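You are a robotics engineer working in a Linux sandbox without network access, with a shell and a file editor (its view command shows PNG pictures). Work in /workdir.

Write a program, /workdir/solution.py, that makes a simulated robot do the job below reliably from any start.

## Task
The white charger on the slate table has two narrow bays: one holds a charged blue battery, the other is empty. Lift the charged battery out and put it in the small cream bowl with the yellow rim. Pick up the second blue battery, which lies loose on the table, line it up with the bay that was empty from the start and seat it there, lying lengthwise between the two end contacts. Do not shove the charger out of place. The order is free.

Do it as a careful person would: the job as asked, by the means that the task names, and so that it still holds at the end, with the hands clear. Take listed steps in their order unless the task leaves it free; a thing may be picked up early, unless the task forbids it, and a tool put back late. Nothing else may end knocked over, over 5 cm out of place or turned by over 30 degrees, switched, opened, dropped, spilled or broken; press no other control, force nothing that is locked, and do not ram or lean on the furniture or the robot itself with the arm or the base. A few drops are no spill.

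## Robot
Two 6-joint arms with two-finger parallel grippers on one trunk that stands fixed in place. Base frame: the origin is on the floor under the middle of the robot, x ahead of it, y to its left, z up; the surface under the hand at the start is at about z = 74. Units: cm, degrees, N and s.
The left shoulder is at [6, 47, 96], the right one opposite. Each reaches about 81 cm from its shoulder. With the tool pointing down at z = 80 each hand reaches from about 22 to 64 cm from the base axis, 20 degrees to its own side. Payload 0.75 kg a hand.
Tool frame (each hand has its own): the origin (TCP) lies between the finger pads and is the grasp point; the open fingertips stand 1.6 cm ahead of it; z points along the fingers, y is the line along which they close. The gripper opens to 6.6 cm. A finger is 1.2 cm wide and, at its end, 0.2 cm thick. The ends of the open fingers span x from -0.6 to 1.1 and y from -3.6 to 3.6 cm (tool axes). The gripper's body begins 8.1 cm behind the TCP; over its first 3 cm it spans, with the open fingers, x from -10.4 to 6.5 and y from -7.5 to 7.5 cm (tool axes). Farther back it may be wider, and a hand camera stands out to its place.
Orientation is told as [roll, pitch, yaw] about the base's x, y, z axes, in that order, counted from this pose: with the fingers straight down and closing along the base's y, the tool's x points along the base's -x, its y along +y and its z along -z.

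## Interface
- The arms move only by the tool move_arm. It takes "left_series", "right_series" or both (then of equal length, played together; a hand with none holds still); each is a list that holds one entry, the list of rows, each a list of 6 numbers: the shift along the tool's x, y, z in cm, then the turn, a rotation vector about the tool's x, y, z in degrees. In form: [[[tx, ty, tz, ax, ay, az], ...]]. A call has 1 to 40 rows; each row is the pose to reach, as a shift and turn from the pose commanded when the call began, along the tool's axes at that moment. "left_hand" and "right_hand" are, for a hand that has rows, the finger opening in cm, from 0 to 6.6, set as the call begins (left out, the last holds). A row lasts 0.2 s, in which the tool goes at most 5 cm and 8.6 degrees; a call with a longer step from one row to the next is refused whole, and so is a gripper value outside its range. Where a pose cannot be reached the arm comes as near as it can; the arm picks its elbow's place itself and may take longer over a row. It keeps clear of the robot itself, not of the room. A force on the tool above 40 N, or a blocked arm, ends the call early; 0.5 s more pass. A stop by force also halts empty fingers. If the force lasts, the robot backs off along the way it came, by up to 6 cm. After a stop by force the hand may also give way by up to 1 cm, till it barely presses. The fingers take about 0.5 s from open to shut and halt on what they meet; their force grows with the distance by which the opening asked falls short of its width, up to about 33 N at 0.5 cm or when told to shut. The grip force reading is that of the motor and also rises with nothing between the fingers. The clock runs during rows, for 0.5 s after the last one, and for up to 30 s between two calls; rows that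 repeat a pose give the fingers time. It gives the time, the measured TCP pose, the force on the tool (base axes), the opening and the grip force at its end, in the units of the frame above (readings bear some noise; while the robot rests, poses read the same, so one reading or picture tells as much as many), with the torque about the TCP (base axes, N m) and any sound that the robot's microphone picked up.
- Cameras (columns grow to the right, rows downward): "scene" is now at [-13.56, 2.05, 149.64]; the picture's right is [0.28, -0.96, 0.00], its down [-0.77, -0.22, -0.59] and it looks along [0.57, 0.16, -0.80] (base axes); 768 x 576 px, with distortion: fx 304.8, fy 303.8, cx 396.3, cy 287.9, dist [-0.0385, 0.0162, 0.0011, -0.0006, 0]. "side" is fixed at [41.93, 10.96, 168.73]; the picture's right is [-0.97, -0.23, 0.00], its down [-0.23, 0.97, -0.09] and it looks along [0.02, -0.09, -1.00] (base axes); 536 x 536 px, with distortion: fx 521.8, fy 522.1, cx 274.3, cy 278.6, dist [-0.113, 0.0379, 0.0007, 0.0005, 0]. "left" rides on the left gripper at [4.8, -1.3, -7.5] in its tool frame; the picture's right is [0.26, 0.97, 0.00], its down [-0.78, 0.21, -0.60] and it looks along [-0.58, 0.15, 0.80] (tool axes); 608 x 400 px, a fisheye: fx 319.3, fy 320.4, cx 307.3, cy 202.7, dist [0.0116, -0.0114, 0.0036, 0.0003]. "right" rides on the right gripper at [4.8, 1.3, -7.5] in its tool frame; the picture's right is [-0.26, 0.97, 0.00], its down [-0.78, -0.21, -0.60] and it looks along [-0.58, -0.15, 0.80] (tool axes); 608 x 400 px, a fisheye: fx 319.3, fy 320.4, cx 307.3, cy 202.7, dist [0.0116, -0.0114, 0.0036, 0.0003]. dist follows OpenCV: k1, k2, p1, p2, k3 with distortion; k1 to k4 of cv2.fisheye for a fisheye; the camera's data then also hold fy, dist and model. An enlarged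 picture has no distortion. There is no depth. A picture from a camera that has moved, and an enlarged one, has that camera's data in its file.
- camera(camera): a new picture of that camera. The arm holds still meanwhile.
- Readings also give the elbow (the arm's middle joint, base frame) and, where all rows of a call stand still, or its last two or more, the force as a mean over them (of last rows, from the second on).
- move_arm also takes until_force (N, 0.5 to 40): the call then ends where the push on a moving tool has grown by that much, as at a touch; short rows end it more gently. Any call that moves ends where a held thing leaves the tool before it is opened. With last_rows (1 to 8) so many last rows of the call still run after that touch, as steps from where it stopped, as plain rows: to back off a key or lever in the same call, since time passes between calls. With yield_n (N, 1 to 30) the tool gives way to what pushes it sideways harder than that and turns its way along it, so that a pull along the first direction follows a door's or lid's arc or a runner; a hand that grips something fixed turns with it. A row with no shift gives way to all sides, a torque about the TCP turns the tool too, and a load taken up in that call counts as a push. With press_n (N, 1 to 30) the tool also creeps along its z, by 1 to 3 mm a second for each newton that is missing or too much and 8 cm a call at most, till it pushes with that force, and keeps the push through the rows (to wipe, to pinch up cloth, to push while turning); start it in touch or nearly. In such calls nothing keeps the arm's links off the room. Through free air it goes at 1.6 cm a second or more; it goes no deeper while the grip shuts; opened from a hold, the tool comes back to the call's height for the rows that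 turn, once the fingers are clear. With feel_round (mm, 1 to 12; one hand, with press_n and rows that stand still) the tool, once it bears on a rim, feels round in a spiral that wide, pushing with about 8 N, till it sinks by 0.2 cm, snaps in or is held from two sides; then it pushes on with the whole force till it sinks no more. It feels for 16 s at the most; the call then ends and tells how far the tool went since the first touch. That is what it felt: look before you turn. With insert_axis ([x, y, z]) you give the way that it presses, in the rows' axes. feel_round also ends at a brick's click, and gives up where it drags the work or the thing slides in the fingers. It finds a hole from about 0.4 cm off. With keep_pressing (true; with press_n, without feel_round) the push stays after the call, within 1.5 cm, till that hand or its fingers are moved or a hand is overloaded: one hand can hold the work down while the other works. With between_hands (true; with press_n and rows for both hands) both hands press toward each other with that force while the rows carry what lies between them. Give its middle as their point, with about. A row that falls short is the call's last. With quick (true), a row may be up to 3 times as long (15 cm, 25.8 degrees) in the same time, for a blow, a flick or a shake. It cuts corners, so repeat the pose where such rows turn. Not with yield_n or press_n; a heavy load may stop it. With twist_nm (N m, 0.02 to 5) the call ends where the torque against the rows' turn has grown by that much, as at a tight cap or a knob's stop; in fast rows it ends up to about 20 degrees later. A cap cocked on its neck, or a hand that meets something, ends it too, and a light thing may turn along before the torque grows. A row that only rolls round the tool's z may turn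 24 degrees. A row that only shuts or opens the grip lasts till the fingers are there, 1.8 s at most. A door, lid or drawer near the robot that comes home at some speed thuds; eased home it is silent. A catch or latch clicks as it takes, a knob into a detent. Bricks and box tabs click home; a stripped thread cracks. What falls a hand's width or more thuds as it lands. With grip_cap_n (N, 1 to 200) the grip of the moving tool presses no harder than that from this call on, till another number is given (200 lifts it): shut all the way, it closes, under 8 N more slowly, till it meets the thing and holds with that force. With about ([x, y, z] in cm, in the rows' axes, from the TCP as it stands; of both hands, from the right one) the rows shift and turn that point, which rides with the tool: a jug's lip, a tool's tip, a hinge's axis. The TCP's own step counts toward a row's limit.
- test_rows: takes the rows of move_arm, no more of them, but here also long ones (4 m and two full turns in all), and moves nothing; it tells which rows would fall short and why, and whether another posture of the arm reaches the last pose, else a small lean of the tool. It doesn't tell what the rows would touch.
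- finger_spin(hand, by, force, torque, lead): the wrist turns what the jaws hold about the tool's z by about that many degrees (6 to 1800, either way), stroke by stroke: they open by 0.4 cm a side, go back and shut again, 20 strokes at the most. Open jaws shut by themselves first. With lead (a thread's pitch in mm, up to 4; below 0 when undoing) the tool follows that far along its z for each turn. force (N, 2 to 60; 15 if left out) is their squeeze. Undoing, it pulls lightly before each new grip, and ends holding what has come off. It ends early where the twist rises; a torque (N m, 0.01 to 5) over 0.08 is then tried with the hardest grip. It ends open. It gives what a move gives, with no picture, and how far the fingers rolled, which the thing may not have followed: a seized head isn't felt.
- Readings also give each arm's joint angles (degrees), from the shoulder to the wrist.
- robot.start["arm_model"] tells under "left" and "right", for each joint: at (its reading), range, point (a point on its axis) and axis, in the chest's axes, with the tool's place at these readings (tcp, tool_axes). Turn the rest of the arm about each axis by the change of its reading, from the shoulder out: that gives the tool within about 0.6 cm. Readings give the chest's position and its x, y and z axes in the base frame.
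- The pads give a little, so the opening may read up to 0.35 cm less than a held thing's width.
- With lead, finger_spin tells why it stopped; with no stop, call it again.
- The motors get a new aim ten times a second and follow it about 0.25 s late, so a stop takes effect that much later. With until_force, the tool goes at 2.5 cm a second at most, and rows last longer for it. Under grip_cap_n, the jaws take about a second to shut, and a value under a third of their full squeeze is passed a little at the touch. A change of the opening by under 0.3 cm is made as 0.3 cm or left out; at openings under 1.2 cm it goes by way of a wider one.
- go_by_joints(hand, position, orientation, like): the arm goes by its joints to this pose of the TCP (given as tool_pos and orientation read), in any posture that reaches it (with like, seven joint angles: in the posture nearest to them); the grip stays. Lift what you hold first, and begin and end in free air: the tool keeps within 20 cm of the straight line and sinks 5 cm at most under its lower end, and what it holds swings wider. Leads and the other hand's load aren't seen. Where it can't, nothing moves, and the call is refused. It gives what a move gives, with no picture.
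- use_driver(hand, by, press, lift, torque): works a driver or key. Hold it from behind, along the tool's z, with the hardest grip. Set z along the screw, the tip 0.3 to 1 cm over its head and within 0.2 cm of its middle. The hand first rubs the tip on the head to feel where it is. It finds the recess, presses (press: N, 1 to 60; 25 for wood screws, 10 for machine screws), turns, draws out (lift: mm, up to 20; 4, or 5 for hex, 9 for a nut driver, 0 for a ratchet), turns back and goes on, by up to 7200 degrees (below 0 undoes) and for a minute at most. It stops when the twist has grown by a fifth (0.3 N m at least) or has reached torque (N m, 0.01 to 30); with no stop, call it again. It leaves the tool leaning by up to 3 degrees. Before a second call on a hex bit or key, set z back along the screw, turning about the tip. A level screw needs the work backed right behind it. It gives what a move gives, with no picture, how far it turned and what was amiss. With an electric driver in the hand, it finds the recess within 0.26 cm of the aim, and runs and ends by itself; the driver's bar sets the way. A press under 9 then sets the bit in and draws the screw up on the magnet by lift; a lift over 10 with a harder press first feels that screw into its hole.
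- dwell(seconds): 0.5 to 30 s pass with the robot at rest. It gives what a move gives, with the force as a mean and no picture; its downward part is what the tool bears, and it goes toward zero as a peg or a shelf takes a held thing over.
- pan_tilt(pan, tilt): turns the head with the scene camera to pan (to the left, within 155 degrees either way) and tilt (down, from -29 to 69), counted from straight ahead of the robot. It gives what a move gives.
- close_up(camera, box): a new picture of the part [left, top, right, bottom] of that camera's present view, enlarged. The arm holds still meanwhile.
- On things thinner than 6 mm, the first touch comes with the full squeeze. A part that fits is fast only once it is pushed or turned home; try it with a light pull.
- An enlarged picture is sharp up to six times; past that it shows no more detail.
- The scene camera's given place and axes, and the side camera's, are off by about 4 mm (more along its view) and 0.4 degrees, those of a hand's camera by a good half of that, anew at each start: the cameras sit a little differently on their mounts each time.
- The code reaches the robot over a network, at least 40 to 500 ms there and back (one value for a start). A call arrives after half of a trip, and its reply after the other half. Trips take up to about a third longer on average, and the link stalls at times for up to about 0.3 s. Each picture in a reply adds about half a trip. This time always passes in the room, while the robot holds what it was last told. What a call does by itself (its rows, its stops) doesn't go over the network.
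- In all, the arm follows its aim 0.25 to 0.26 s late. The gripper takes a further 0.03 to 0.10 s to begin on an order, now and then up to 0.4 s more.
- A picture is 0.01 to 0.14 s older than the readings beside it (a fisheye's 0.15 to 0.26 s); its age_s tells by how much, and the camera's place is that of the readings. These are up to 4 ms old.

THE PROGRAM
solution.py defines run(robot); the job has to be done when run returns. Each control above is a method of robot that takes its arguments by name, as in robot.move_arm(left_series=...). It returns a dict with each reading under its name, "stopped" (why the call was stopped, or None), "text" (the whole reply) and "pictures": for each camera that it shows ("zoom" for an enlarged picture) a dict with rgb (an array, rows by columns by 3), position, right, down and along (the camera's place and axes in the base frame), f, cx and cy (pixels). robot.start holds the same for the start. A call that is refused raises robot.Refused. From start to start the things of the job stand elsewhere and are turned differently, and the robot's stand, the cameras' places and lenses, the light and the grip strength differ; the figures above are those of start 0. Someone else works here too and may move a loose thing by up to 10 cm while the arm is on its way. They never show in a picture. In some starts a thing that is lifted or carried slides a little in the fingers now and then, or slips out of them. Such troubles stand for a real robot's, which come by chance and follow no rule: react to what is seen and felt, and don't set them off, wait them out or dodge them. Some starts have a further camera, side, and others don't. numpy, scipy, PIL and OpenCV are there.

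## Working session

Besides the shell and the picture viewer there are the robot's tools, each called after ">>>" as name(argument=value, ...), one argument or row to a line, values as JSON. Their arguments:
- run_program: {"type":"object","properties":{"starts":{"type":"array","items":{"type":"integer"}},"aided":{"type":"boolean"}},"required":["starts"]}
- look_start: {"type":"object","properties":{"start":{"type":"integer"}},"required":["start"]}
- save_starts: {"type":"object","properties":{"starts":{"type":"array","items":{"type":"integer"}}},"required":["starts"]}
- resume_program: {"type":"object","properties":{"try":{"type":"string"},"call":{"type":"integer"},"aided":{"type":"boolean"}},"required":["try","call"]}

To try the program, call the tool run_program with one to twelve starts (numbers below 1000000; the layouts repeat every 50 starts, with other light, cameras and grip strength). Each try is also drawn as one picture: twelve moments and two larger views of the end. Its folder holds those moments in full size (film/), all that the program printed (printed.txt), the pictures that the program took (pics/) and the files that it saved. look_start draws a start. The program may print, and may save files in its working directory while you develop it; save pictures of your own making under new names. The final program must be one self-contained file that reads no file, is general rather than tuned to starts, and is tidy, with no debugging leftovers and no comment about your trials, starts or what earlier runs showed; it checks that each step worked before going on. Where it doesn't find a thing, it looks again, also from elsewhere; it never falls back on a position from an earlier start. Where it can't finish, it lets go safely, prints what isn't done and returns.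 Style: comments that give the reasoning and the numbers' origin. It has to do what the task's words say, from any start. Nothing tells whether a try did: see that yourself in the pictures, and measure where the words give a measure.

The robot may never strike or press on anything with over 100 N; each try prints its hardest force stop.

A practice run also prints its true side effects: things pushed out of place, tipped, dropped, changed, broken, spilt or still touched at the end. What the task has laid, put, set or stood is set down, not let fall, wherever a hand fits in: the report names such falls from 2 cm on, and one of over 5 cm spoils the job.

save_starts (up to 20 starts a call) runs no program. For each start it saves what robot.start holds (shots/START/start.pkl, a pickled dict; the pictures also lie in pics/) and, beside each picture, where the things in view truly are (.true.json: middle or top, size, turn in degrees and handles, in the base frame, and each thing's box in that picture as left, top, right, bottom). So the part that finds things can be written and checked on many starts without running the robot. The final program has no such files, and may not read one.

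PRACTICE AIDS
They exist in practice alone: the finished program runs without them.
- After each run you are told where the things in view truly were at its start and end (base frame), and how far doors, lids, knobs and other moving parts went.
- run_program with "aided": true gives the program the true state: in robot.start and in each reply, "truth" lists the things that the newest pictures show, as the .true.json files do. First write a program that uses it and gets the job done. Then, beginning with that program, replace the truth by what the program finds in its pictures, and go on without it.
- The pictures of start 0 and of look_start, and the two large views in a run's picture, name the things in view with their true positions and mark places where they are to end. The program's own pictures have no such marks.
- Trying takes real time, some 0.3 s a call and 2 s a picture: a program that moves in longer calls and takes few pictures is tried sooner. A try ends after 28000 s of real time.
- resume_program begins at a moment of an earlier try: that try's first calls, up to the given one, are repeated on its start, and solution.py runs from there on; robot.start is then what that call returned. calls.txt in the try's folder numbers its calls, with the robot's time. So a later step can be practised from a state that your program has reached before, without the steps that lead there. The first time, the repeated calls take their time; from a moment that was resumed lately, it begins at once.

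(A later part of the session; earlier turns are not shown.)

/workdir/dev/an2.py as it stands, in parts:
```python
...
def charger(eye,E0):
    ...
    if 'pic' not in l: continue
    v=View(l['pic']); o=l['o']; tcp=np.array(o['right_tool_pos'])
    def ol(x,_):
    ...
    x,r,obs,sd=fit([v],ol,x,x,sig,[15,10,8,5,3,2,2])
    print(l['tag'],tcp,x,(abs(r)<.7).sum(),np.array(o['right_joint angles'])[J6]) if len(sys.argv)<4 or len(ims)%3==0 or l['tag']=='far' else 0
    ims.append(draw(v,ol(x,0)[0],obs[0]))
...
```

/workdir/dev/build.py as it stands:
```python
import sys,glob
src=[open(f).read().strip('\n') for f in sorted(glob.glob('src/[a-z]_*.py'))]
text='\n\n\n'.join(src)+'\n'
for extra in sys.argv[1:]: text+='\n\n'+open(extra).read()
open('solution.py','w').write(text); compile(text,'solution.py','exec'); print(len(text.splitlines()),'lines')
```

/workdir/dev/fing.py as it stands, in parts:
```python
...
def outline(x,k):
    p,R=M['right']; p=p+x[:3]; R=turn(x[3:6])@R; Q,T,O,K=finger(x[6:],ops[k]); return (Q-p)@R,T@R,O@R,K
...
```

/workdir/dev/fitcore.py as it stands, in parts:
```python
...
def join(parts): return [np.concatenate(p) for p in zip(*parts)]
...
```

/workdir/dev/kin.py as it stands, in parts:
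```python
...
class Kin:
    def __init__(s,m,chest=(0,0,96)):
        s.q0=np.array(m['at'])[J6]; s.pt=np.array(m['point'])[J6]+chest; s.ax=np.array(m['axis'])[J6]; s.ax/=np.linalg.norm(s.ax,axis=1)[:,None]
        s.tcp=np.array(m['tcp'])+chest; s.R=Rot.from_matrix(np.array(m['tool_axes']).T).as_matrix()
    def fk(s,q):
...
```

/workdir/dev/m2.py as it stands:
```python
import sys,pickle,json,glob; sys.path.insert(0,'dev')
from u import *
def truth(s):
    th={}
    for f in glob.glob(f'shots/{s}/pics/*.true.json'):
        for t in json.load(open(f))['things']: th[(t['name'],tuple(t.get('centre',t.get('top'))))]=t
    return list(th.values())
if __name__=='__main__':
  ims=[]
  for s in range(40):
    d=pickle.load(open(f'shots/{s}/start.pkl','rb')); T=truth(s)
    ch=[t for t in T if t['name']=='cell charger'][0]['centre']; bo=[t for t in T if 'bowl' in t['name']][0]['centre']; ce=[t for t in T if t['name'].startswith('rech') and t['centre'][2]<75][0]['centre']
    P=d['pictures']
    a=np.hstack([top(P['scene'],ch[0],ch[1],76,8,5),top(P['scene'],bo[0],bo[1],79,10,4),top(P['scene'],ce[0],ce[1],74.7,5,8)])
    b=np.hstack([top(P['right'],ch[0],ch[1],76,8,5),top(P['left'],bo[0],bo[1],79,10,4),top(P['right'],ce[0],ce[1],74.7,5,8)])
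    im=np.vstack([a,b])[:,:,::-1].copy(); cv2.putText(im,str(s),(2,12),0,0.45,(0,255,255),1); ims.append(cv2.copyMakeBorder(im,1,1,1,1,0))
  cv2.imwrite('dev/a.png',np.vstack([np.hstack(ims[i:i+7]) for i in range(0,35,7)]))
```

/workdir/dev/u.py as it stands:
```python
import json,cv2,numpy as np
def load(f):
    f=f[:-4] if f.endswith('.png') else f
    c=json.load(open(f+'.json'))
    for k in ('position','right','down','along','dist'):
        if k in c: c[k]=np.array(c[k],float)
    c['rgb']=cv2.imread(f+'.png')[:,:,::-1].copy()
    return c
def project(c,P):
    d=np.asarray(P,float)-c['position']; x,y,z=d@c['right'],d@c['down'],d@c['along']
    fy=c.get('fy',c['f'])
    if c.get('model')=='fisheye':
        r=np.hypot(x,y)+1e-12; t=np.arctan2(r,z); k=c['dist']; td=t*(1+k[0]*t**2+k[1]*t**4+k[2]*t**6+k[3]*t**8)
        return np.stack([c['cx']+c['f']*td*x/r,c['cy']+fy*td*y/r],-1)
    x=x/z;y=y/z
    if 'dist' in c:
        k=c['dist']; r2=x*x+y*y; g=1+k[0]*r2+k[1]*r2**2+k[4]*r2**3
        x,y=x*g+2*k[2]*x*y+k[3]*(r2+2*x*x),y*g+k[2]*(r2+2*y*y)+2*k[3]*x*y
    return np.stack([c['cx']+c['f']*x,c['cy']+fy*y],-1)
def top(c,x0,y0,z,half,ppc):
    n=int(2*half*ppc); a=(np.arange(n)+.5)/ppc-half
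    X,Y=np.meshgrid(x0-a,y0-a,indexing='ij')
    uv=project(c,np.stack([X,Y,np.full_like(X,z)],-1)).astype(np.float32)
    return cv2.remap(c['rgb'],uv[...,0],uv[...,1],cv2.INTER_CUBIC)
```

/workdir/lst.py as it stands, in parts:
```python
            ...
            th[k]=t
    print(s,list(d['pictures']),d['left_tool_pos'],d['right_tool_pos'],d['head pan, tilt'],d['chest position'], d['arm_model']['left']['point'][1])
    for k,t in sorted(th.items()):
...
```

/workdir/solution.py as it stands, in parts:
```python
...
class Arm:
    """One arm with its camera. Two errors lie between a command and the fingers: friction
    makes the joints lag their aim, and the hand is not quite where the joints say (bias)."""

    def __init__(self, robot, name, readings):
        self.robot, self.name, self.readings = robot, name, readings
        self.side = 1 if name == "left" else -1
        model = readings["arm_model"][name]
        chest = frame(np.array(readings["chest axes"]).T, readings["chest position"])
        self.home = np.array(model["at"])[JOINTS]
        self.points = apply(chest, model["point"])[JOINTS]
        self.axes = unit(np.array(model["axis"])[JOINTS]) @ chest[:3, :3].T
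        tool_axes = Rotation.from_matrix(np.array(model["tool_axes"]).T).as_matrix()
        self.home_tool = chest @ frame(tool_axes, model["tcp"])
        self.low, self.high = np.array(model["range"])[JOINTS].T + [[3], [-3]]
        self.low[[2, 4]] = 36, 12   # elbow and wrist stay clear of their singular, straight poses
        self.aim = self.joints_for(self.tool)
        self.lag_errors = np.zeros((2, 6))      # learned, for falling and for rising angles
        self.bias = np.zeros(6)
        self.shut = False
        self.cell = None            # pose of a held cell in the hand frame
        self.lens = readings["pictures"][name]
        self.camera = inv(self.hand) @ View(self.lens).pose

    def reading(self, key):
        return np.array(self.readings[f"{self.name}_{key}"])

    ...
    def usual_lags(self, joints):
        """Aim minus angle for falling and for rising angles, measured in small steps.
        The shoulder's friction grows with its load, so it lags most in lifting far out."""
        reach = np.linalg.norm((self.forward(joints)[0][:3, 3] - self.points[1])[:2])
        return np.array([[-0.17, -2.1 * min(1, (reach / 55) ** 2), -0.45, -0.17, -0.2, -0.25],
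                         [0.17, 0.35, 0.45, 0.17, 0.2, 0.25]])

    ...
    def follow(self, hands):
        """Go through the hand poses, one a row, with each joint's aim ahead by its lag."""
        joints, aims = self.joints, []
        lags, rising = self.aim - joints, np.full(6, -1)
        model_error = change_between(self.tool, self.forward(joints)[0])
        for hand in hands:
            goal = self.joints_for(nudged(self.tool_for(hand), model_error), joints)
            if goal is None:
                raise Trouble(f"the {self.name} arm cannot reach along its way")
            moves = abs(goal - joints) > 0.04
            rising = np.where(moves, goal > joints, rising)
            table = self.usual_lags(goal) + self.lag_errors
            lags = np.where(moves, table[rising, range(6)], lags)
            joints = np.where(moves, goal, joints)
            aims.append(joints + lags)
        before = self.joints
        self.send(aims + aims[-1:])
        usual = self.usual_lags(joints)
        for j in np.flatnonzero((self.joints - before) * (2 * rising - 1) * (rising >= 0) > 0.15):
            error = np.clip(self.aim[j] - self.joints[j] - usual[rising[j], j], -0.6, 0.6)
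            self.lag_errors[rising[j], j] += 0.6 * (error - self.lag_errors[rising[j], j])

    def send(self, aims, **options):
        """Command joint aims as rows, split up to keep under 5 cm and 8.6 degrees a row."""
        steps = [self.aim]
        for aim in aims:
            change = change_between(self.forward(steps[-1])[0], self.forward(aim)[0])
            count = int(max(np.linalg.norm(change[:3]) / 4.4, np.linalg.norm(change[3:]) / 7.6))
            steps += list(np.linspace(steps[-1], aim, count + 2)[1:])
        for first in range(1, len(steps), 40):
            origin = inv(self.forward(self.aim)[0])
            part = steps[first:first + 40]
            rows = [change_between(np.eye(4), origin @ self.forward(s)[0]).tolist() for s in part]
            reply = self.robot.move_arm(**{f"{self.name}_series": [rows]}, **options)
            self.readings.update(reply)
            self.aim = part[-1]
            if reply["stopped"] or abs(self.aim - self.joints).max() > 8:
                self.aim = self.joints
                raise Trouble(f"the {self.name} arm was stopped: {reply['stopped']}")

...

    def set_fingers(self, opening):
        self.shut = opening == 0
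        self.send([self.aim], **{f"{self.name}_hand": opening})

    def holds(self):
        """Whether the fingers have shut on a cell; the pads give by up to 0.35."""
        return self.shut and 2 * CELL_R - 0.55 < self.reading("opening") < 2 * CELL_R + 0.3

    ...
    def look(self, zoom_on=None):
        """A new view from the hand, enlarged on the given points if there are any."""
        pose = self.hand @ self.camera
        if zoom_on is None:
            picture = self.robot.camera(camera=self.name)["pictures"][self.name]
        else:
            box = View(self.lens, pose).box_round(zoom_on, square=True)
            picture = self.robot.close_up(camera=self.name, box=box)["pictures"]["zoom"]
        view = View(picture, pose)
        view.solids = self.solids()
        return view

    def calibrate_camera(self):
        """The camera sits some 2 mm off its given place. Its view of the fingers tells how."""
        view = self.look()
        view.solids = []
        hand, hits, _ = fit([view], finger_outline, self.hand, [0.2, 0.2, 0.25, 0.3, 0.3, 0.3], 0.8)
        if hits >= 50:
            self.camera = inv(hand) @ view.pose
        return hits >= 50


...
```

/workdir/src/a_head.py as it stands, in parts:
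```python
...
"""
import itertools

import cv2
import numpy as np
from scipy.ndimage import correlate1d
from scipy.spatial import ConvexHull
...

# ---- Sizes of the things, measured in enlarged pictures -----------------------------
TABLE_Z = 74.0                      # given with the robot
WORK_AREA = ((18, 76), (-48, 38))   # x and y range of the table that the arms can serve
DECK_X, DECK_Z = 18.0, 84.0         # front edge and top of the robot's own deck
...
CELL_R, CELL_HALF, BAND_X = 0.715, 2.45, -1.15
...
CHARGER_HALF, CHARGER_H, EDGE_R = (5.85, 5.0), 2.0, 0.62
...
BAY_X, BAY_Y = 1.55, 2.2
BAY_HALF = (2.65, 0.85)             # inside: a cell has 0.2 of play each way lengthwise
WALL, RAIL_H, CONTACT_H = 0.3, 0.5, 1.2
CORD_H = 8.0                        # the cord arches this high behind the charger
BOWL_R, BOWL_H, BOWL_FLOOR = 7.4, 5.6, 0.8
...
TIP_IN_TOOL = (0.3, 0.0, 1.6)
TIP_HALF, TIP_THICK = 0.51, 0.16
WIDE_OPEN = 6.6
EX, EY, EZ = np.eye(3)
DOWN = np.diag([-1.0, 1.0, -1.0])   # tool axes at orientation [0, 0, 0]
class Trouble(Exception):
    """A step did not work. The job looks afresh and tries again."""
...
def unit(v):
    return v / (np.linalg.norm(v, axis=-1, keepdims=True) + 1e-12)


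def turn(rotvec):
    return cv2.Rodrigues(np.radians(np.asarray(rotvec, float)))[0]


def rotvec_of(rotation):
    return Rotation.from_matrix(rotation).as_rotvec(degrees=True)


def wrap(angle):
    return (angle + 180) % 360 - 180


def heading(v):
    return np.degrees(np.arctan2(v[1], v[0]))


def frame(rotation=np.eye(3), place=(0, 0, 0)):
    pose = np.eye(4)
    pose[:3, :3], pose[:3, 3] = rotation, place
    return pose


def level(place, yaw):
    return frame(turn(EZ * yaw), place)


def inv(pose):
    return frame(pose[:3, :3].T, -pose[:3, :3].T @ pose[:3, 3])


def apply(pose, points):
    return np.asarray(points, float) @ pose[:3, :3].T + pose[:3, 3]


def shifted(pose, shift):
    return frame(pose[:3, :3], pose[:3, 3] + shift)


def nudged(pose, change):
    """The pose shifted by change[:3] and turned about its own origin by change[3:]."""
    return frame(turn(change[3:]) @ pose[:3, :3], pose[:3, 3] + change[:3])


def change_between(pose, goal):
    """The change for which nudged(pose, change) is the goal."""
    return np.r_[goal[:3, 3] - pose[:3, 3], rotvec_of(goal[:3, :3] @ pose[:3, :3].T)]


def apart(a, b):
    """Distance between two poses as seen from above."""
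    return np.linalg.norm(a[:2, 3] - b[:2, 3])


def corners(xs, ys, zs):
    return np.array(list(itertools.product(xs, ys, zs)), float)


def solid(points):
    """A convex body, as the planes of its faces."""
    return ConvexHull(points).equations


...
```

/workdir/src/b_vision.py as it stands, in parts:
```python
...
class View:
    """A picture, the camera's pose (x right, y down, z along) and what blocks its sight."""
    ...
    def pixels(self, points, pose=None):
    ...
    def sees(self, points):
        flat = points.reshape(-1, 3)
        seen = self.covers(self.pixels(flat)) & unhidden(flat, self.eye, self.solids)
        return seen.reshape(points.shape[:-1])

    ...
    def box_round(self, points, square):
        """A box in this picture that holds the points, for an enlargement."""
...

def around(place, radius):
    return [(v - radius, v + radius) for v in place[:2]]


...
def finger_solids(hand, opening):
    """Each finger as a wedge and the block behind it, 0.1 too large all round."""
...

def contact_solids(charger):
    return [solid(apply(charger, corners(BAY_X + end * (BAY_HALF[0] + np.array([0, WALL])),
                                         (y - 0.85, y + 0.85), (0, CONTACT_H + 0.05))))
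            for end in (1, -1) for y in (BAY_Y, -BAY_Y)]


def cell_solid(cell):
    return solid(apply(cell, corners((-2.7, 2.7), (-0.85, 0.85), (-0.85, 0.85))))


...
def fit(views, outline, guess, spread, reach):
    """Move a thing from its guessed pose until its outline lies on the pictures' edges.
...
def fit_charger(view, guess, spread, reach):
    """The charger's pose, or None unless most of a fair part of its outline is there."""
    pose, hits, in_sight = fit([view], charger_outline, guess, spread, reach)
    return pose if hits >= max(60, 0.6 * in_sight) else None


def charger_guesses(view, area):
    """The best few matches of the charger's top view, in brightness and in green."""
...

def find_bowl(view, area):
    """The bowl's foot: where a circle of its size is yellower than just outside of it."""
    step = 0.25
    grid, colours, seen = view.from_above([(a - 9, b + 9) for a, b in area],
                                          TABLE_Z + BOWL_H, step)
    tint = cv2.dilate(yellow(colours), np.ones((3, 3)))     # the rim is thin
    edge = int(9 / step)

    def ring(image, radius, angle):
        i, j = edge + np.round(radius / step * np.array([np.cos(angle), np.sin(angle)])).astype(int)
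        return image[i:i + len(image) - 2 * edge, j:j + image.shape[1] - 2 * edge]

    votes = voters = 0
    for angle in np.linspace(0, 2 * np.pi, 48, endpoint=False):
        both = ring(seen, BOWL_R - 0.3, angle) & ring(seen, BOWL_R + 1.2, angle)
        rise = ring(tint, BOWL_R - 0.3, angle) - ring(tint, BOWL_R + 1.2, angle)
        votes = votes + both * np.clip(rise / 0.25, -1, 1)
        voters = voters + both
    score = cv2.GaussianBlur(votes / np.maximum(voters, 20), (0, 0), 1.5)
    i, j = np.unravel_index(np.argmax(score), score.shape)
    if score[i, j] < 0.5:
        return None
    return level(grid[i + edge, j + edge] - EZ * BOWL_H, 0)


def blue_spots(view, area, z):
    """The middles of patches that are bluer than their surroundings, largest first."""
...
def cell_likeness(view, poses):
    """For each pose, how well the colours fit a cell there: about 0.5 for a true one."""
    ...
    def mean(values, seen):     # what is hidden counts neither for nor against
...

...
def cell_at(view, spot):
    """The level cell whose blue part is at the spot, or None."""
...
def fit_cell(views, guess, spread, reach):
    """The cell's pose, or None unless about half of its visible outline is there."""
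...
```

```bash
cd /workdir && cat > src/c_arm.py <<'E'
# ---- The arms -----------------------------------------------------------------------
JOINTS = [0, 1, 3, 4, 5, 6]     # waist, shoulder, elbow, forearm, wrist, roll
TIP = frame(place=TIP_IN_TOOL)


def leaning(yaw, pitch):
    """Hand axes with the fingers pointing down, but leaning toward the yaw's direction."""
    return turn(EZ * yaw) @ turn(EY * -pitch) @ DOWN


class Arm:
    """One arm with its camera. Two errors lie between a command and the fingers: friction
    makes each joint lag its aim, and each joint truly stands a little off its reading."""

    def __init__(self, robot, name, readings):
        self.robot, self.name, self.readings = robot, name, readings
        self.side = 1 if name == "left" else -1
        model = readings["arm_model"][name]
        chest = frame(np.array(readings["chest axes"]).T, readings["chest position"])
        self.home = np.array(model["at"])[JOINTS]
        self.points = apply(chest, model["point"])[JOINTS]
        self.axes = unit(np.array(model["axis"])[JOINTS]) @ chest[:3, :3].T
        tool_axes = Rotation.from_matrix(np.array(model["tool_axes"]).T).as_matrix()
        self.home_hand = chest @ frame(tool_axes, model["tcp"]) @ TIP
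        self.low, self.high = np.array(model["range"])[JOINTS].T + [[2], [-2]]
        self.low[[2, 4]] = 30, 10   # elbow and wrist stay clear of their singular, straight poses
        self.offsets = np.zeros(6)          # true minus read angles
        self.shift = np.zeros(3)            # takes up the head camera's error
        self.calibrated = False
        self.lag_errors = np.zeros((2, 6))  # learned, for falling and for rising angles
        self.aim, self.aim_known = self.joints + self.usual_lags(self.joints).mean(0), False
        self.shut = False
        self.held = None                    # pose of a held cell in the hand frame
        self.lens = readings["pictures"][name]
        self.camera = inv(self.hand) @ View(self.lens).pose

    def reading(self, key):
        return np.array(self.readings[f"{self.name}_{key}"])

    @property
    def joints(self):
        return self.reading("joint angles")[JOINTS]

    # -- kinematics
    def forward(self, angles):
        """The hand's pose, and how it changes per degree of each joint."""
        pose, points, axes = np.eye(4), [], []
        for point, axis, angle in zip(self.points, self.axes, angles - self.home):
            points.append(apply(pose, point))
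            axes.append(pose[:3, :3] @ axis)
            rotation = turn(axis * angle)
            pose = pose @ frame(rotation, point - rotation @ point)
        pose = pose @ self.home_hand
        return pose, np.hstack([np.radians(np.cross(axes, pose[:3, 3] - points)), axes]).T

    def hand_at(self, joints):
        return shifted(self.forward(joints + self.offsets)[0], self.shift)

    def rounding(self):
        """Angles read to 0.1 degrees only, the tool's place to 0.1 mm: this is the rest."""
        return self.reading("tool_pos") - (self.forward(self.joints)[0] @ inv(TIP))[:3, 3]

    @property
    def hand(self):
        return shifted(self.hand_at(self.joints), self.rounding())

    def joints_for(self, hand, near=None):
        """The joint readings for a hand pose (Newton's method), or None if out of reach."""
        hand = shifted(hand, -self.shift)
        wrist = apply(hand @ inv(self.home_hand), self.points[4])
        if np.linalg.norm(wrist - self.points[1]) > 60:         # 60.6 with a straight elbow
            return None
        angles = (self.home if near is None else near) + self.offsets
        for _ in range(30):
            pose, slopes = self.forward(angles)
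            step = np.linalg.lstsq(slopes, change_between(pose, hand), rcond=None)[0]
            angles = wrap(angles + step * min(1, 30 / (abs(step).max() + 1e-9)))
            angles[[2, 4]] = np.maximum(angles[[2, 4]], (20, 5))
            if abs(step).max() < 0.03:
                joints = angles - self.offsets
                return joints if ((joints > self.low) & (joints < self.high)).all() else None
        return None

    def strain(self, hand):
        """0 for an easy posture and about 1 where just enough room for corrections is left."""
        joints = self.joints_for(hand)
        if joints is None:
            return np.inf
        room = np.minimum(joints - self.low, self.high - joints) - [5, 2, 6, 5, 6, 12]
        if room.min() < 0:
            return np.inf
        return (np.maximum(1 - room / [20, 8, 20, 90, 25, 40], 0) ** 2).sum()

    def correct(self, seen, true):
        """A thing that seemed to be at one pose is at another, and so is the hand. The
        blame is shared by how far off each part usually is: the wrist's joints most."""
        goal = true @ inv(seen) @ self.hand
        doubt = np.array([0.6, 0.5, 0.5, 2.5, 2.5, 2.5, 0.6, 0.6, 0.3])
        for _ in range(3):
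            slopes = np.hstack([self.forward(self.joints + self.offsets)[1], np.eye(6, 3)])
            step = doubt * (np.linalg.pinv(slopes * doubt) @ change_between(self.hand, goal))
            self.offsets, self.shift = self.offsets + step[:6], self.shift + step[6:]

    # -- moving
    def usual_lags(self, joints):
        """Aim minus angle for falling and for rising angles, measured in small steps.
        Shoulder and elbow also sag, and the shoulder's friction grows with its load."""
        reach = np.linalg.norm((self.forward(joints)[0][:3, 3] - self.points[1])[:2])
        lifting = -0.4 - 2.35 * min(1, (reach / 55) ** 2)
        return np.array([[-0.17, lifting, -0.85, -0.17, -0.22, -0.25],
                         [0.17, -0.3, 0.1, 0.17, 0.22, 0.25]])

    def send(self, aims, **options):
        """Command joint aims as rows, split up to keep under 5 cm and 8.6 degrees a row."""
        def tool(aim):
            return self.forward(aim)[0] @ inv(TIP)

        steps = [self.aim]
        for aim in aims:
            change = change_between(tool(steps[-1]), tool(aim))
            extra = int(max(np.linalg.norm(change[:3]) / 4.4, np.linalg.norm(change[3:]) / 7.6))
            steps += list(np.linspace(steps[-1], aim, extra + 2)[1:])
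        for first in range(1, len(steps), 40):
            origin, part = inv(tool(self.aim)), steps[first:first + 40]
            rows = [change_between(np.eye(4), origin @ tool(aim)).tolist() for aim in part]
            reply = self.robot.move_arm(**{f"{self.name}_series": [rows]}, **options)
            self.readings.update(reply)
            self.aim = part[-1]
            if reply["stopped"] or abs(self.aim - self.joints).max() > 8:
                self.aim = self.joints + self.usual_lags(self.joints).mean(0)
                self.aim_known = False
                raise Trouble(f"the {self.name} arm was stopped: {reply['stopped']}")

    def drive(self, goals):
        """Go through joint readings, one a row, with each aim ahead by the joint's lag."""
        before = joints = self.joints
        lags, way, aims = self.aim - joints, np.zeros(6), []
        for goal in goals:
            moves = abs(goal - joints) > 0.04
            way = np.where(moves, np.sign(goal - joints), way)
            falling, rising = self.usual_lags(goal) + self.lag_errors
            lags = np.where(moves, np.where(way > 0, rising, falling), lags)
            joints = np.where(moves, goal, joints)
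            aims.append(joints + lags)
        self.send(aims + aims[-1:])
        # A joint that has moved, or that failed to, tells how much lag it really has.
        short = (joints - self.joints) * way
        telling = ((self.joints - before) * way > 0.05) | (short > 0.05)
        for j in np.flatnonzero(telling):
            self.lag_errors[int(way[j] > 0), j] += 0.6 * np.clip(short[j], -0.6, 0.6) * way[j]
        self.lag_errors = np.clip(self.lag_errors, -0.8, 0.8)

    def follow(self, hands):
        goals, rounding = [self.joints], self.rounding()
        for hand in hands:
            goals.append(self.joints_for(shifted(hand, -rounding), goals[-1]))
            if goals[-1] is None:
                raise Trouble(f"the {self.name} arm cannot reach along its way")
        self.drive(goals[1:])

    def move(self, goal, pace=0.6):
        """A straight move of at most pace cm a row."""
        start = self.hand
        change = change_between(start, goal)
        length = max(np.linalg.norm(change[:3]), np.linalg.norm(change[3:]) / 4)
        self.follow([nudged(start, change * share) for share in eased(length / pace)])

    def inch(self, goal):
        """A move of up to a centimetre or so, good to about 0.4 mm sideways. Waist and
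        elbow, whose friction would blur it, stand still, at the price of a slight tilt;
        the shoulder, which is worst at turning back, only joins in for a real step."""
        slopes = self.forward(self.joints + self.offsets)[1]
        change = change_between(self.hand, goal)
        for used, served in (([1, 3, 4, 5], [0, 1, 2, 5]), ([3, 4, 5], [0, 1, 5])):
            step = np.zeros(6)
            step[used] = np.linalg.solve(slopes[np.ix_(served, used)], change[served])
            if not -0.3 < step[1] < 0.06:
                break
        self.drive([self.joints + step * share for share in eased(abs(step).max() / 0.6)])

    def home_in(self, goal):
        """Inch on till the readings show the hand there."""
        for _ in range(3):
            miss = goal[:3, 3] - self.hand[:3, 3]
            if np.linalg.norm(miss[:2]) < 0.05 and -0.08 < miss[2] < 0.3:
                break
            self.inch(goal)

    def settle_aim(self):
        """Rows are relative to the last aim, which is unknown at first and after a stop.
        One absolute move, on the spot and in free air, makes it known."""
        if not self.aim_known:
            tool = self.forward(self.aim)[0] @ inv(TIP)
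            angles = Rotation.from_matrix(tool[:3, :3] @ DOWN).as_euler("xyz", degrees=True)
            self.readings.update(self.robot.go_by_joints(
                hand=self.name, position=tool[:3, 3].tolist(), orientation=angles.tolist(),
                like=self.reading("joint angles").tolist()))
            self.aim_known = True

    def set_fingers(self, opening):
        self.shut = opening == 0
        self.send([self.aim], **{f"{self.name}_hand": opening})

    def holds(self):
        """Whether the fingers have shut on a cell; the pads give by up to 0.35."""
        return self.shut and 2 * CELL_R - 0.55 < self.reading("opening") < 2 * CELL_R + 0.25

    # -- seeing
    def solids(self):
        return finger_solids(self.hand, self.reading("opening"))

    def look(self, zoom_on=None):
        """A new view from the hand, enlarged on the given points if there are any."""
        pose = self.hand @ self.camera
        if zoom_on is None:
            picture = self.robot.camera(camera=self.name)["pictures"][self.name]
        else:
            box = View(self.lens, pose).box_round(zoom_on, square=True)
            picture = self.robot.close_up(camera=self.name, box=box)["pictures"]["zoom"]
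        view = View(picture, pose)
        view.solids = self.solids()
        return view

    def calibrate_camera(self):
        """The camera sits some 2 mm off its given place. Its view of the fingers tells how."""
        view = self.look()
        view.solids = []
        hand, hits, _ = fit([view], finger_outline, self.hand, [0.2, 0.2, 0.25, 0.3, 0.3, 0.3], 0.8)
        if hits >= 50:
            self.camera = inv(hand) @ view.pose
        return hits >= 50
E
python3 - <<'E'
import re
p='/workdir/src/a_head.py'; s=open(p).read()
s=s.replace('''def corners(xs, ys, zs):''','''def rolled(cell, roll, up=EZ):
    """The same cell, its frame turned about the axis to stand upright and then by roll."""
    x = cell[:3, 0]
    y = unit(np.cross(up, x))
    return frame(np.stack([x, y, np.cross(x, y)], 1) @ turn(EX * roll), cell[:3, 3])


def eased(rows):
    """Shares of a way that needs so many rows at full pace, slowing down to its end."""
    return np.sin(np.linspace(0, np.pi / 2, int(1.5 * rows) + 3)[1:])


def corners(xs, ys, zs):''')
open(p,'w').write(s)
p='/workdir/src/b_vision.py'; s=open(p).read()
a=s.index('def contact_solids'); b=s.index('def cell_solid')
s=s[:a]+'''def bay_solids(charger):
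    """The contacts at the ends of both bays, and the rails along their sides."""
    (half_x, half_y), wall = BAY_HALF, np.array([0, WALL])
    boxes = []
    for y, s in itertools.product((BAY_Y, -BAY_Y), (1, -1)):
        boxes += [corners(BAY_X + s * (half_x + wall), (y - half_y, y + half_y), (0, CONTACT_H + 0.05)),
                  corners((BAY_X - half_x, BAY_X + half_x), y + s * (half_y + wall), (0, RAIL_H + 0.05))]
    return [solid(apply(charger, box)) for box in boxes]


'''+s[b:]
s=s.replace('''def find_bowl(view, area):''','''def find_charger(view, area):
    for guess in charger_guesses(view, area):
        pose = fit_charger(view, guess, [1, 1, 1, 4, 4, 4], 1.0)
        if pose is not None:
            return pose
    return None


def find_bowl(view, area):''')
s+='''

def find_cells(view, area, z):
    """The cells that lie level at about this height, the clearest first."""
    cells = [cell_at(view, spot) for spot in blue_spots(view, area, z)[:6]]
    return sorted((cell for cell in cells if cell is not None),
                  key=lambda cell: -cell_likeness(view, [cell])[0])


def refind_cell(view, guess):
    """The exact pose of a cell that is within about a centimetre of the guess, or None."""
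    changes = corners(np.arange(-1.5, 1.6, 0.25), (-0.5, -0.25, 0, 0.25, 0.5), (-12, -6, 0, 6, 12))
    poses = [guess @ level([x, y, 0], yaw) for x, y, yaw in changes]
    likeness = cell_likeness(view, poses) - 0.01 * np.linalg.norm(changes / [1, 0.5, 10], axis=1)
    return fit_cell([view], poses[np.argmax(likeness)], [0.5, 0.5, 0.5, 0.01, 6, 6], 0.4)
'''
open(p,'w').write(s)
E
cat > src/d_job.py <<'E'
# ---- Grips and postures ---------------------------------------------------------------
# Points on the underside of the gripper's body, on its camera and halfway up the fingers.
BODY = np.vstack([corners(np.linspace(-10.7, 6.2, 8), np.linspace(-7.5, 7.5, 7), [-9.7]),
                  corners((3.5, 6.0), (-2.8, 0, 2.8), [-8.4]),
                  corners((-2.0, 1.4), (-3.4, 3.4), [-4.5])])


def finger_ends(hand, opening):
    reach = opening / 2 + TIP_THICK
    return apply(hand, corners((-TIP_HALF, TIP_HALF), (-reach, reach), [0]))


def cell_bottom(cell):
    return apply(cell, corners(np.linspace(-CELL_HALF, CELL_HALF, 3), [0], [0])) - EZ * CELL_R


def grip_for(yaw, pitch):
    """A cell's pose in a hand that leans along it. The lower corner of the fingers' ends
    comes 0.45 past the axis: well round the cell, yet short of the table."""
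    lean = np.sin(np.radians(pitch))
    place = turn(EZ * yaw) @ [-0.6 * lean, 0, TIP_HALF * abs(lean) - 0.45]
    return inv(frame(leaning(yaw, pitch), place))


def backed(hand, distance):
    return hand @ frame(place=EZ * -distance)


def kept_above(hand, z, opening):
    """The hand, backed off as far as it takes to keep its fingers above a height."""
    return backed(hand, max(0, z - finger_ends(hand, opening)[:, 2].min()) / -hand[2, 2])


def with_rolls(cell, rolls, easy_roll, cost=0):
    """Ways to hold a round cell at one pose, as (cost, cell pose)."""
    return [(cost + (roll / easy_roll) ** 2, rolled(cell, roll)) for roll in rolls]


# ---- The job --------------------------------------------------------------------------
class Job:
    def __init__(self, robot):
        self.robot = robot
        readings = dict(robot.start)
        self.arms = [Arm(robot, name, readings) for name in ("left", "right")]
        self.charger = self.bowl = None
        self.bay = None         # the loose cell's goal, in the charger frame
        self.cells = {"loose": None, "charged": None}       # where they were last seen
        self.missing = set(self.cells)
        self.false_alarms = []

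    def other(self, arm):
        return self.arms[arm is self.arms[0]]

    # -- what stands where
    def on_charger(self, points, margin=0.0):
        local = apply(inv(self.charger), points)
        return (abs(local[..., :2]) < np.add(CHARGER_HALF, margin)).all(-1)

    def ground(self, points):
        """The height of whatever is under the points, with some room at the sides."""
        heights = np.full(len(points), CORD_H if self.charger is None or self.bowl is None else 0.0)
        if self.bowl is not None:
            r = np.linalg.norm(points[:, :2] - self.bowl[:2, 3], axis=1)
            wall = BOWL_FLOOR + (BOWL_H - BOWL_FLOOR) * np.minimum(r / (BOWL_R - 1), 1) ** 2
            heights = np.maximum(heights, wall * (r < BOWL_R + 1.5))
        if self.charger is not None:
            heights = np.maximum(heights, (CHARGER_H + 2 * CELL_R) * self.on_charger(points, 1))
        return np.where(points[:, 0] < DECK_X + 1.5, DECK_Z, TABLE_Z + heights)

    def clearance(self, points):
        return (points[:, 2] - self.ground(points)).min()

    def behind_charger(self, points):
        """Where the cord may be."""
        x, y, _ = apply(inv(self.charger), points).T
        return (x > CHARGER_HALF[0]) & (x < 25) & (abs(y) < 8)

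    def bay_of(self, cell):
        """The pose of the bay, in the charger frame, in which the cell is seated, or None."""
        local = inv(self.charger) @ cell
        bay = level([BAY_X, np.copysign(BAY_Y, local[1, 3]), CELL_R], 0)
        # Resting on a contact or a rail would lift an end by 0.5 at least.
        straight = (abs(local[1:3, 0]) * 2 * CELL_HALF < 0.45).all()
        inside = (abs(local[:3, 3] - bay[:3, 3]) < [0.4, 0.35, 0.28]).all()
        return bay if straight and inside else None

    def done(self, name):
        if name in self.missing:
            return False
        if name == "charged":
            return apart(self.cells[name], self.bowl) < BOWL_R - 1.5
        bay = self.bay_of(self.cells[name])
        return bay is not None and apart(bay, self.bay) < 1

    # -- getting about
    def travel(self, arm, goal):
        """Rise, cross over and come down. A cell is carried low, in case it slips."""
        margin, pace = (4.0, 3.0) if arm.held is None else (1.8, 1.8)
        start, first, last = arm.hand, arm.joints, arm.joints_for(goal)
        if last is None:
            raise Trouble(f"the {arm.name} arm cannot reach its goal")
        way = goal[:3, 3] - start[:3, 3]
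        rows = max(np.linalg.norm(way) / pace, abs(last - first).max() / (2.4 * pace))
        if rows < 0.5:
            return arm.move(goal)
        path, lifts = [], []
        for share in [0, *eased(rows)]:
            # Turning as the joints would keeps the roll joint within its range.
            hand = frame(arm.hand_at(first + (last - first) * share)[:3, :3],
                         start[:3, 3] + way * share)
            points = np.vstack([apply(hand, BODY), finger_ends(hand, arm.reading("opening"))]
                               + ([] if arm.held is None else [cell_bottom(hand @ arm.held)]))
            room = self.clearance(points)
            if self.charger is not None:
                over_cord = points[self.behind_charger(points), 2] - TABLE_Z - CORD_H + margin
                room = min([room, *over_cord])
            path.append(hand)
            lifts.append(max(0, margin - room))
        lifts = maximum_filter1d(lifts, 5)      # the arm cuts corners by a row or two
        lifts = np.minimum(np.maximum.accumulate(lifts), np.maximum.accumulate(lifts[::-1])[::-1])
        hands, height = [], 0
        for hand, lift in zip(path, lifts):
            steps = int(abs(lift - height) / pace) + 1
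            hands += [shifted(hand, EZ * z) for z in np.linspace(height, lift, steps + 1)[1:]]
            height = lift
        arm.follow(hands + [shifted(goal, EZ * height * (1 - share))
                            for share in eased(height / 1.0) if height])

    def park(self, arm):
        """High and to the side, out of the way of the other arm and of the head camera."""
        spot = frame(DOWN, [36, 36 * arm.side, 104])
        if abs(change_between(arm.hand, spot)).max() > 6:
            self.travel(arm, spot)
        arm.settle_aim()

    def cheapest(self, arm, held, goals):
        """Of the (cost, cell pose) goals, the best one for this arm and grip."""
        best = np.inf, None
        for cost, cell in sorted(goals, key=lambda goal: goal[0]):
            if cost >= best[0]:
                break
            hand = cell @ inv(held)
            room = self.clearance(apply(hand, BODY))
            if room > 0.7:
                cost += max(0, 1 - room / 3) + arm.strain(hand)
                if cost < best[0]:
                    cost += 0.5 * arm.strain(shifted(hand, EZ * 5))
                best = min(best, (cost, cell), key=lambda goal: goal[0])
        return best

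    def goal_for(self, arm, goals):
        goal = self.cheapest(arm, arm.held, goals)[1]
        if goal is None:
            raise Trouble("the cell cannot be put down the way it is held")
        return goal

    # -- looking
    def overviews(self):
        """Views of the table: from the fixed cameras, then from the hands, high up."""
        for camera in ("scene", "side"):
            if camera in self.robot.start["pictures"]:
                for arm in self.arms:
                    self.park(arm)
                whole = View(self.robot.camera(camera=camera)["pictures"][camera])
                box = whole.box_round(corners(*WORK_AREA, (TABLE_Z, TABLE_Z + BOWL_H)), False)
                yield View(self.robot.close_up(camera=camera, box=box)["pictures"]["zoom"])
        for arm in self.arms:
            for x, y, yaw in ((22, 26, 0), (24, 6, 0), (40, 14, -40), (48, 28, -20), (40, 22, -130)):
                self.travel(arm, frame(leaning(yaw * arm.side, 0), [x + 6, y * arm.side, 94]))
                yield arm.look()
            self.park(arm)

    def inspect(self, arm):
        """An enlarged view of the charger from the arm's side. It also calibrates the arm."""
        middle, posts = apply(self.charger, [BAY_X / 2, 0, 0]), []
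        for across, off_square in itertools.product((90, -90), range(-45, 46, 15)):
            # From 30 cm and 42 degrees up, the sight passes under the other gripper's body.
            yaw = heading(self.charger[:3, 0]) + across + off_square
            rotation = leaning(yaw, 33)
            eye = middle + turn(EZ * yaw) @ [-22.3, 0, 20.1]
            post = frame(rotation, eye - rotation @ arm.camera[:3, 3])
            posts.append((arm.strain(post) + (off_square / 20) ** 2, post))
        cost, post = min(posts, key=lambda option: option[0])
        if cost == np.inf:
            raise Trouble(f"the {arm.name} camera cannot get a view of the charger")
        if abs(change_between(arm.hand, post)).max() > 6:
            self.travel(arm, post)
        spare = 1.0 if arm.calibrated else 3.5      # 6 degrees of error at 30 cm
        half_x, half_y = np.add(CHARGER_HALF, spare)
        view = arm.look(apply(self.charger, corners((-half_x, half_x), (-half_y, half_y), (0, 3))))
        worker = self.other(arm)
        view.solids += worker.solids()
        if worker.held is not None:
            view.solids.append(cell_solid(worker.hand @ worker.held))
        seen = fit_charger(view, self.charger, [0.5, 0.5, 0.5, 2, 2, 2], 0.5) if arm.calibrated else None
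        if seen is None:
            seen = find_charger(view, around(middle, 16))
        if seen is None or (arm.calibrated and apart(seen, self.charger) > 2.5):
            raise Trouble("the charger is not where it was")
        arm.correct(seen, self.charger)
        arm.calibrated = True
        view.pose = arm.hand @ arm.camera
        view.solids = arm.solids() + worker.solids() + bay_solids(self.charger)
        return view

    def cells_on_charger(self, arm):
        view = self.inspect(arm)
        found = find_cells(view, around(self.charger[:3, 3], 8), self.charger[2, 3] + CELL_R)
        fits = [refind_cell(view, cell) for cell in found if self.on_charger(cell[:3, 3])]
        return [cell for cell in fits if cell is not None]

    def survey(self):
        """Find everything afresh, with more and more views until it is found."""
        for_charger, for_bowl, for_cells = itertools.tee(self.overviews(), 3)
        for view in for_charger:
            seen = find_charger(view, WORK_AREA)
            if seen is not None:    # a picture tells direction better than distance
                top = along_sight(view, seen[:3, 3], TABLE_Z + CHARGER_H)
                self.charger = level(top, heading(seen[:3, 0]))
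                break
        else:
            raise Trouble("the charger is nowhere to be seen")
        for view in for_bowl:
            bowl = find_bowl(view, WORK_AREA)
            if bowl is not None:
                self.bowl = bowl
                break
        else:
            raise Trouble("the bowl is nowhere to be seen")
        cells = self.cells_on_charger(min(self.arms, key=lambda arm: -arm.side * self.bowl[1, 3]))
        while len(cells) < 2 and (view := next(for_cells, None)):
            doubted = self.false_alarms if view.lens.get("model") != "fisheye" else []
            for cell in find_cells(view, WORK_AREA, TABLE_Z + CELL_R):
                if apart(cell, self.bowl) < BOWL_R:
                    cell[:3, 3] = along_sight(view, cell[:3, 3], cell[2, 3] + BOWL_FLOOR)
                raised = along_sight(view, cell[:3, 3], cell[2, 3] + CHARGER_H)
                if not self.on_charger(raised) and all(apart(cell, c) > 2 for c in cells + doubted):
                    cells.append(cell)
        self.tell_apart(cells[:2])

    def tell_apart(self, cells):
        """The cells look alike. At first the charged one is the one in a bay; later each
        is the one nearer to where it was last seen or held."""
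        if self.bay is None:
            bays = [self.bay_of(cell) for cell in cells]
            if len(cells) < 2 or bays[0] is None or bays[1] is not None:
                raise Trouble("there is not one cell in a bay and one on the table")
            self.bay = level(bays[0][:3, 3] * [1, -1, 1],
                             180 * (cells[0][:3, 0] @ self.charger[:3, 0] < 0))
            names = "charged", "loose"
        else:
            names = min(itertools.permutations(self.cells, len(cells)), key=lambda names: sum(
                apart(self.cells[name], cell) for name, cell in zip(names, cells)))
        self.cells.update(zip(names, cells))
        self.missing = set(self.cells) - set(names)

    def cell_near(self, arm, expected, radius):
        """The exact pose of the cell nearest to where one is expected, seen from the hand."""
        view = arm.look()
        view.solids += bay_solids(self.charger)
        guesses = [expected]
        if radius > 1:
            guesses = find_cells(view, around(expected[:3, 3], radius + 4), expected[2, 3])
        for guess in sorted(guesses, key=lambda cell: apart(cell, expected)):
            cell = refind_cell(view, guess)
            if cell is not None and apart(cell, expected) < radius + 1:
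                return cell
        raise Trouble("the cell is not where it was expected")

    def check_hold(self, arm):
        """Measure how the cell sits in the fingers, where it may have slid or swung."""
        if not arm.holds():
            raise Trouble("the cell is not in the fingers")
        view = arm.look()
        changes = corners(np.arange(-1.5, 1.6, 0.25), (-0.4, 0, 0.4), range(-30, 31, 6))
        poses = [arm.hand @ arm.held @ frame(turn(EY * swing), [x, 0, z]) for x, z, swing in changes]
        likeness = cell_likeness(view, poses) - 0.03 * np.linalg.norm(changes / [1, 0.4, 15], axis=1)
        cell = fit_cell([view], poses[np.argmax(likeness)], [0.5, 0.1, 0.4, 0.01, 8, 4], 0.35)
        if cell is not None:
            arm.held = rolled(inv(arm.hand) @ cell, 0, up=-EZ)

    # -- where a cell may go, as lists of (cost, cell pose)
    def bay_goals(self):
        """The same way round as the charged cell lay, if that is not much harder."""
        return [goal for yaw, cost in ((0, 0), (180, 1.0)) for goal in with_rolls(
            self.charger @ self.bay @ level([0, 0, 0], yaw), range(-20, 21, 5), 15, cost)]

    def bowl_goals(self):
        place = self.bowl[:3, 3] + EZ * (BOWL_FLOOR + CELL_R)
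        return [goal for yaw in range(0, 360, 20)
                for goal in with_rolls(level(place, yaw), (-15, 0, 15), 20)]

    def table_goals(self):
        """Free spots that both arms reach, well in from the table's near edge."""
        spots = []
        for spot in corners(range(30, 43, 2), range(-14, 15, 2), [TABLE_Z + CELL_R]):
            ring = spot + 5 * unit(corners((-1, 0, 1), (-1, 0, 1), [0]))
            if self.ground(ring).max() == TABLE_Z:
                reach = max(np.linalg.norm(spot - arm.points[1]) for arm in self.arms)
                spots.append((reach, spot))
        goals = []
        for _, spot in sorted(spots, key=lambda option: option[0])[:8]:
            for yaw in range(-60, 120, 30):
                cell = level(spot, yaw)
                cost = sum(min(self.cheapest(arm, grip_for(0, pitch), with_rolls(cell, (-8, 0, 8), 10))[0]
                               for pitch in (-15, 0, 15)) for arm in self.arms)
                goals += with_rolls(cell, (-10, 0, 10), 15, cost)
                goals += with_rolls(level(spot, yaw + 180), (-10, 0, 10), 15, cost)
        return goals

    def plan(self, cell, goals):
        """The best arm, grip and roll to take the cell to one of the goals, or None."""
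        in_bay = cell[2, 3] > TABLE_Z + CHARGER_H   # a rail stops the lower finger early
        picks = with_rolls(cell, range(-9, 10, 3), 5) if in_bay else with_rolls(cell, range(-15, 16, 5), 10)
        best = np.inf, None
        for pitch, yaw, arm in itertools.product((15, 20, 10, 25, 5, 30, 35, 0, -10, -20, -30),
                                                 (0, 180), self.arms):
            grip = grip_for(yaw, pitch)
            cost, pick = self.cheapest(arm, grip, picks)
            cost += ((pitch - 10) / 25) ** 2
            if cost < best[0]:
                cost += self.cheapest(arm, grip, goals)[0]
            if cost < best[0]:
                best = cost, (arm, grip, rotvec_of(rolled(cell, 0)[:3, :3].T @ pick[:3, :3])[0])
        return best[1]

    # -- handling
    def pick(self, name, arm, grip, roll):
        """Close in on the cell, looking anew at each step. False if it has been moved."""
        expected = self.cells[name]
        # In a bay the fingers come down onto the rails; elsewhere they stop 0.2 short.
        in_bay = expected[2, 3] > TABLE_Z + CHARGER_H
        opening, floor = (1.9, RAIL_H) if in_bay else (3.0, 0.2)

        def hand_at(cell):
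            return kept_above(rolled(cell, roll) @ inv(grip), cell[2, 3] - CELL_R + floor, opening)

        arm.set_fingers(opening)
        self.travel(arm, backed(hand_at(expected), 6))
        try:
            cell = self.cell_near(arm, expected, 2 if in_bay else 8)
        except Trouble:
            self.false_alarms.append(expected)
            raise
        self.cells[name] = cell
        if apart(cell, expected) > 2.5 or cell[:3, 0] @ expected[:3, 0] < 0.95:
            return False
        for back in (2.5, 1.1):     # the fingers pass the cell's top at about 0.9
            arm.move(backed(hand_at(cell), back))
            cell = self.cell_near(arm, cell, 1)
        arm.home_in(backed(hand_at(cell), 0.8))
        for _ in range(3):
            arm.inch(hand_at(cell))
            cell = self.cell_near(arm, cell, 1)
            miss = apply(inv(rolled(cell, 0)), [arm.hand[:3, 3], hand_at(cell)[:3, 3]])
            if (abs(miss[0] - miss[1]) < [0.5, 0.15, 0.12]).all():
                break
        arm.set_fingers(0)
        if not arm.holds():
            raise Trouble("the fingers did not shut on the cell")
        arm.held = rolled(inv(arm.hand) @ cell, 0, up=-EZ)
        arm.held[1, 3] = 0
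        arm.move(shifted(arm.hand, EZ * 2.2), pace=0.4)
        self.check_hold(arm)
        return True

    def release(self, arm):
        """Open just wide enough to come free, and draw back along the fingers."""
        cell, arm.held = arm.hand @ arm.held, None
        arm.set_fingers(2.3)
        arm.move(backed(arm.hand, 5))
        return cell

    def watch(self, arm):
        """The held cell's pose, seen by the other hand in one picture with the charger."""
        self.check_hold(arm)
        expected = arm.hand @ arm.held
        cell = refind_cell(self.inspect(self.other(arm)), expected)
        if cell is None:
            raise Trouble("the held cell cannot be made out")
        arm.correct(expected, rolled(cell, 0, up=expected[:3, 2]))
        return cell

    def seat(self, name, arm):
        goal = self.goal_for(arm, self.bay_goals())
        hover = shifted(goal, EZ * (CONTACT_H + 0.4))
        self.travel(arm, shifted(goal, EZ * (CONTACT_H + 2)) @ inv(arm.held))
        for _ in range(10):
            cell = self.watch(arm)
            miss = change_between(goal, cell)
            along, across, _ = miss[:3] @ self.charger[:3, :3]
            ends = cell_bottom(cell)[:, 2] - self.charger[2, 3]
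            askew = np.degrees(np.arccos(min(1, cell[:3, 0] @ goal[:3, 0])))
            if ends.max() < CONTACT_H - 0.3 and abs(across) < 0.35:
                break       # both ends are down between the contacts
            if not CONTACT_H + 0.1 < ends.min() < CONTACT_H + 0.8 or askew > 2.5:
                arm.move(hover @ inv(arm.held))
                arm.home_in(hover @ inv(arm.held))
            elif abs(along) > 0.07 or abs(across) > 0.12:
                arm.home_in(shifted(arm.hand, -miss[:3] * [1, 1, 0]))
            else:
                lowest = finger_ends(arm.hand, 2.3)[:, 2].min() - self.charger[2, 3]
                drop = min(ends.min(), lowest - RAIL_H - 0.05)
                arm.inch(shifted(arm.hand, -miss[:3] * [1, 1, 0] - EZ * drop))
        else:
            raise Trouble("the cell does not go into the bay")
        self.cells[name] = self.release(arm)
        cells = self.cells_on_charger(self.other(arm))
        if not cells:
            raise Trouble("the cell is no longer on the charger")
        self.cells[name] = min(cells, key=lambda cell: apart(cell, goal))

    def put_in_bowl(self, name, arm):
        goal = self.goal_for(arm, self.bowl_goals())
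        self.travel(arm, shifted(goal, EZ * (BOWL_H + 1.5)) @ inv(arm.held))
        self.check_hold(arm)
        view = arm.look()
        view.solids.append(cell_solid(arm.hand @ arm.held))
        bowl = find_bowl(view, around(self.bowl[:3, 3], 12))
        if bowl is None:
            raise Trouble("the bowl is not where it was")
        self.bowl = bowl
        self.travel(arm, shifted(self.goal_for(arm, self.bowl_goals()), EZ * 0.1) @ inv(arm.held))
        self.cells[name] = self.release(arm)
        self.cells[name] = self.cell_near(arm, self.cells[name], 4)

    def lay_down(self, name, arm, goals):
        """Set the cell on the table. The soft arm allows aiming 0.2 too low, to be sure."""
        goal = self.goal_for(arm, goals)
        self.travel(arm, shifted(goal, EZ * 1.8) @ inv(arm.held))
        self.check_hold(arm)
        arm.move(shifted(goal, EZ * -0.2) @ inv(arm.held), pace=0.4)
        self.cells[name] = self.release(arm)
        self.cells[name] = self.cell_near(arm, self.cells[name], 4)

    def carry(self, name):
        """Take a cell to its goal or, if no one grip will do, to a handier spot."""
        goals = self.bay_goals() if name == "loose" else self.bowl_goals()
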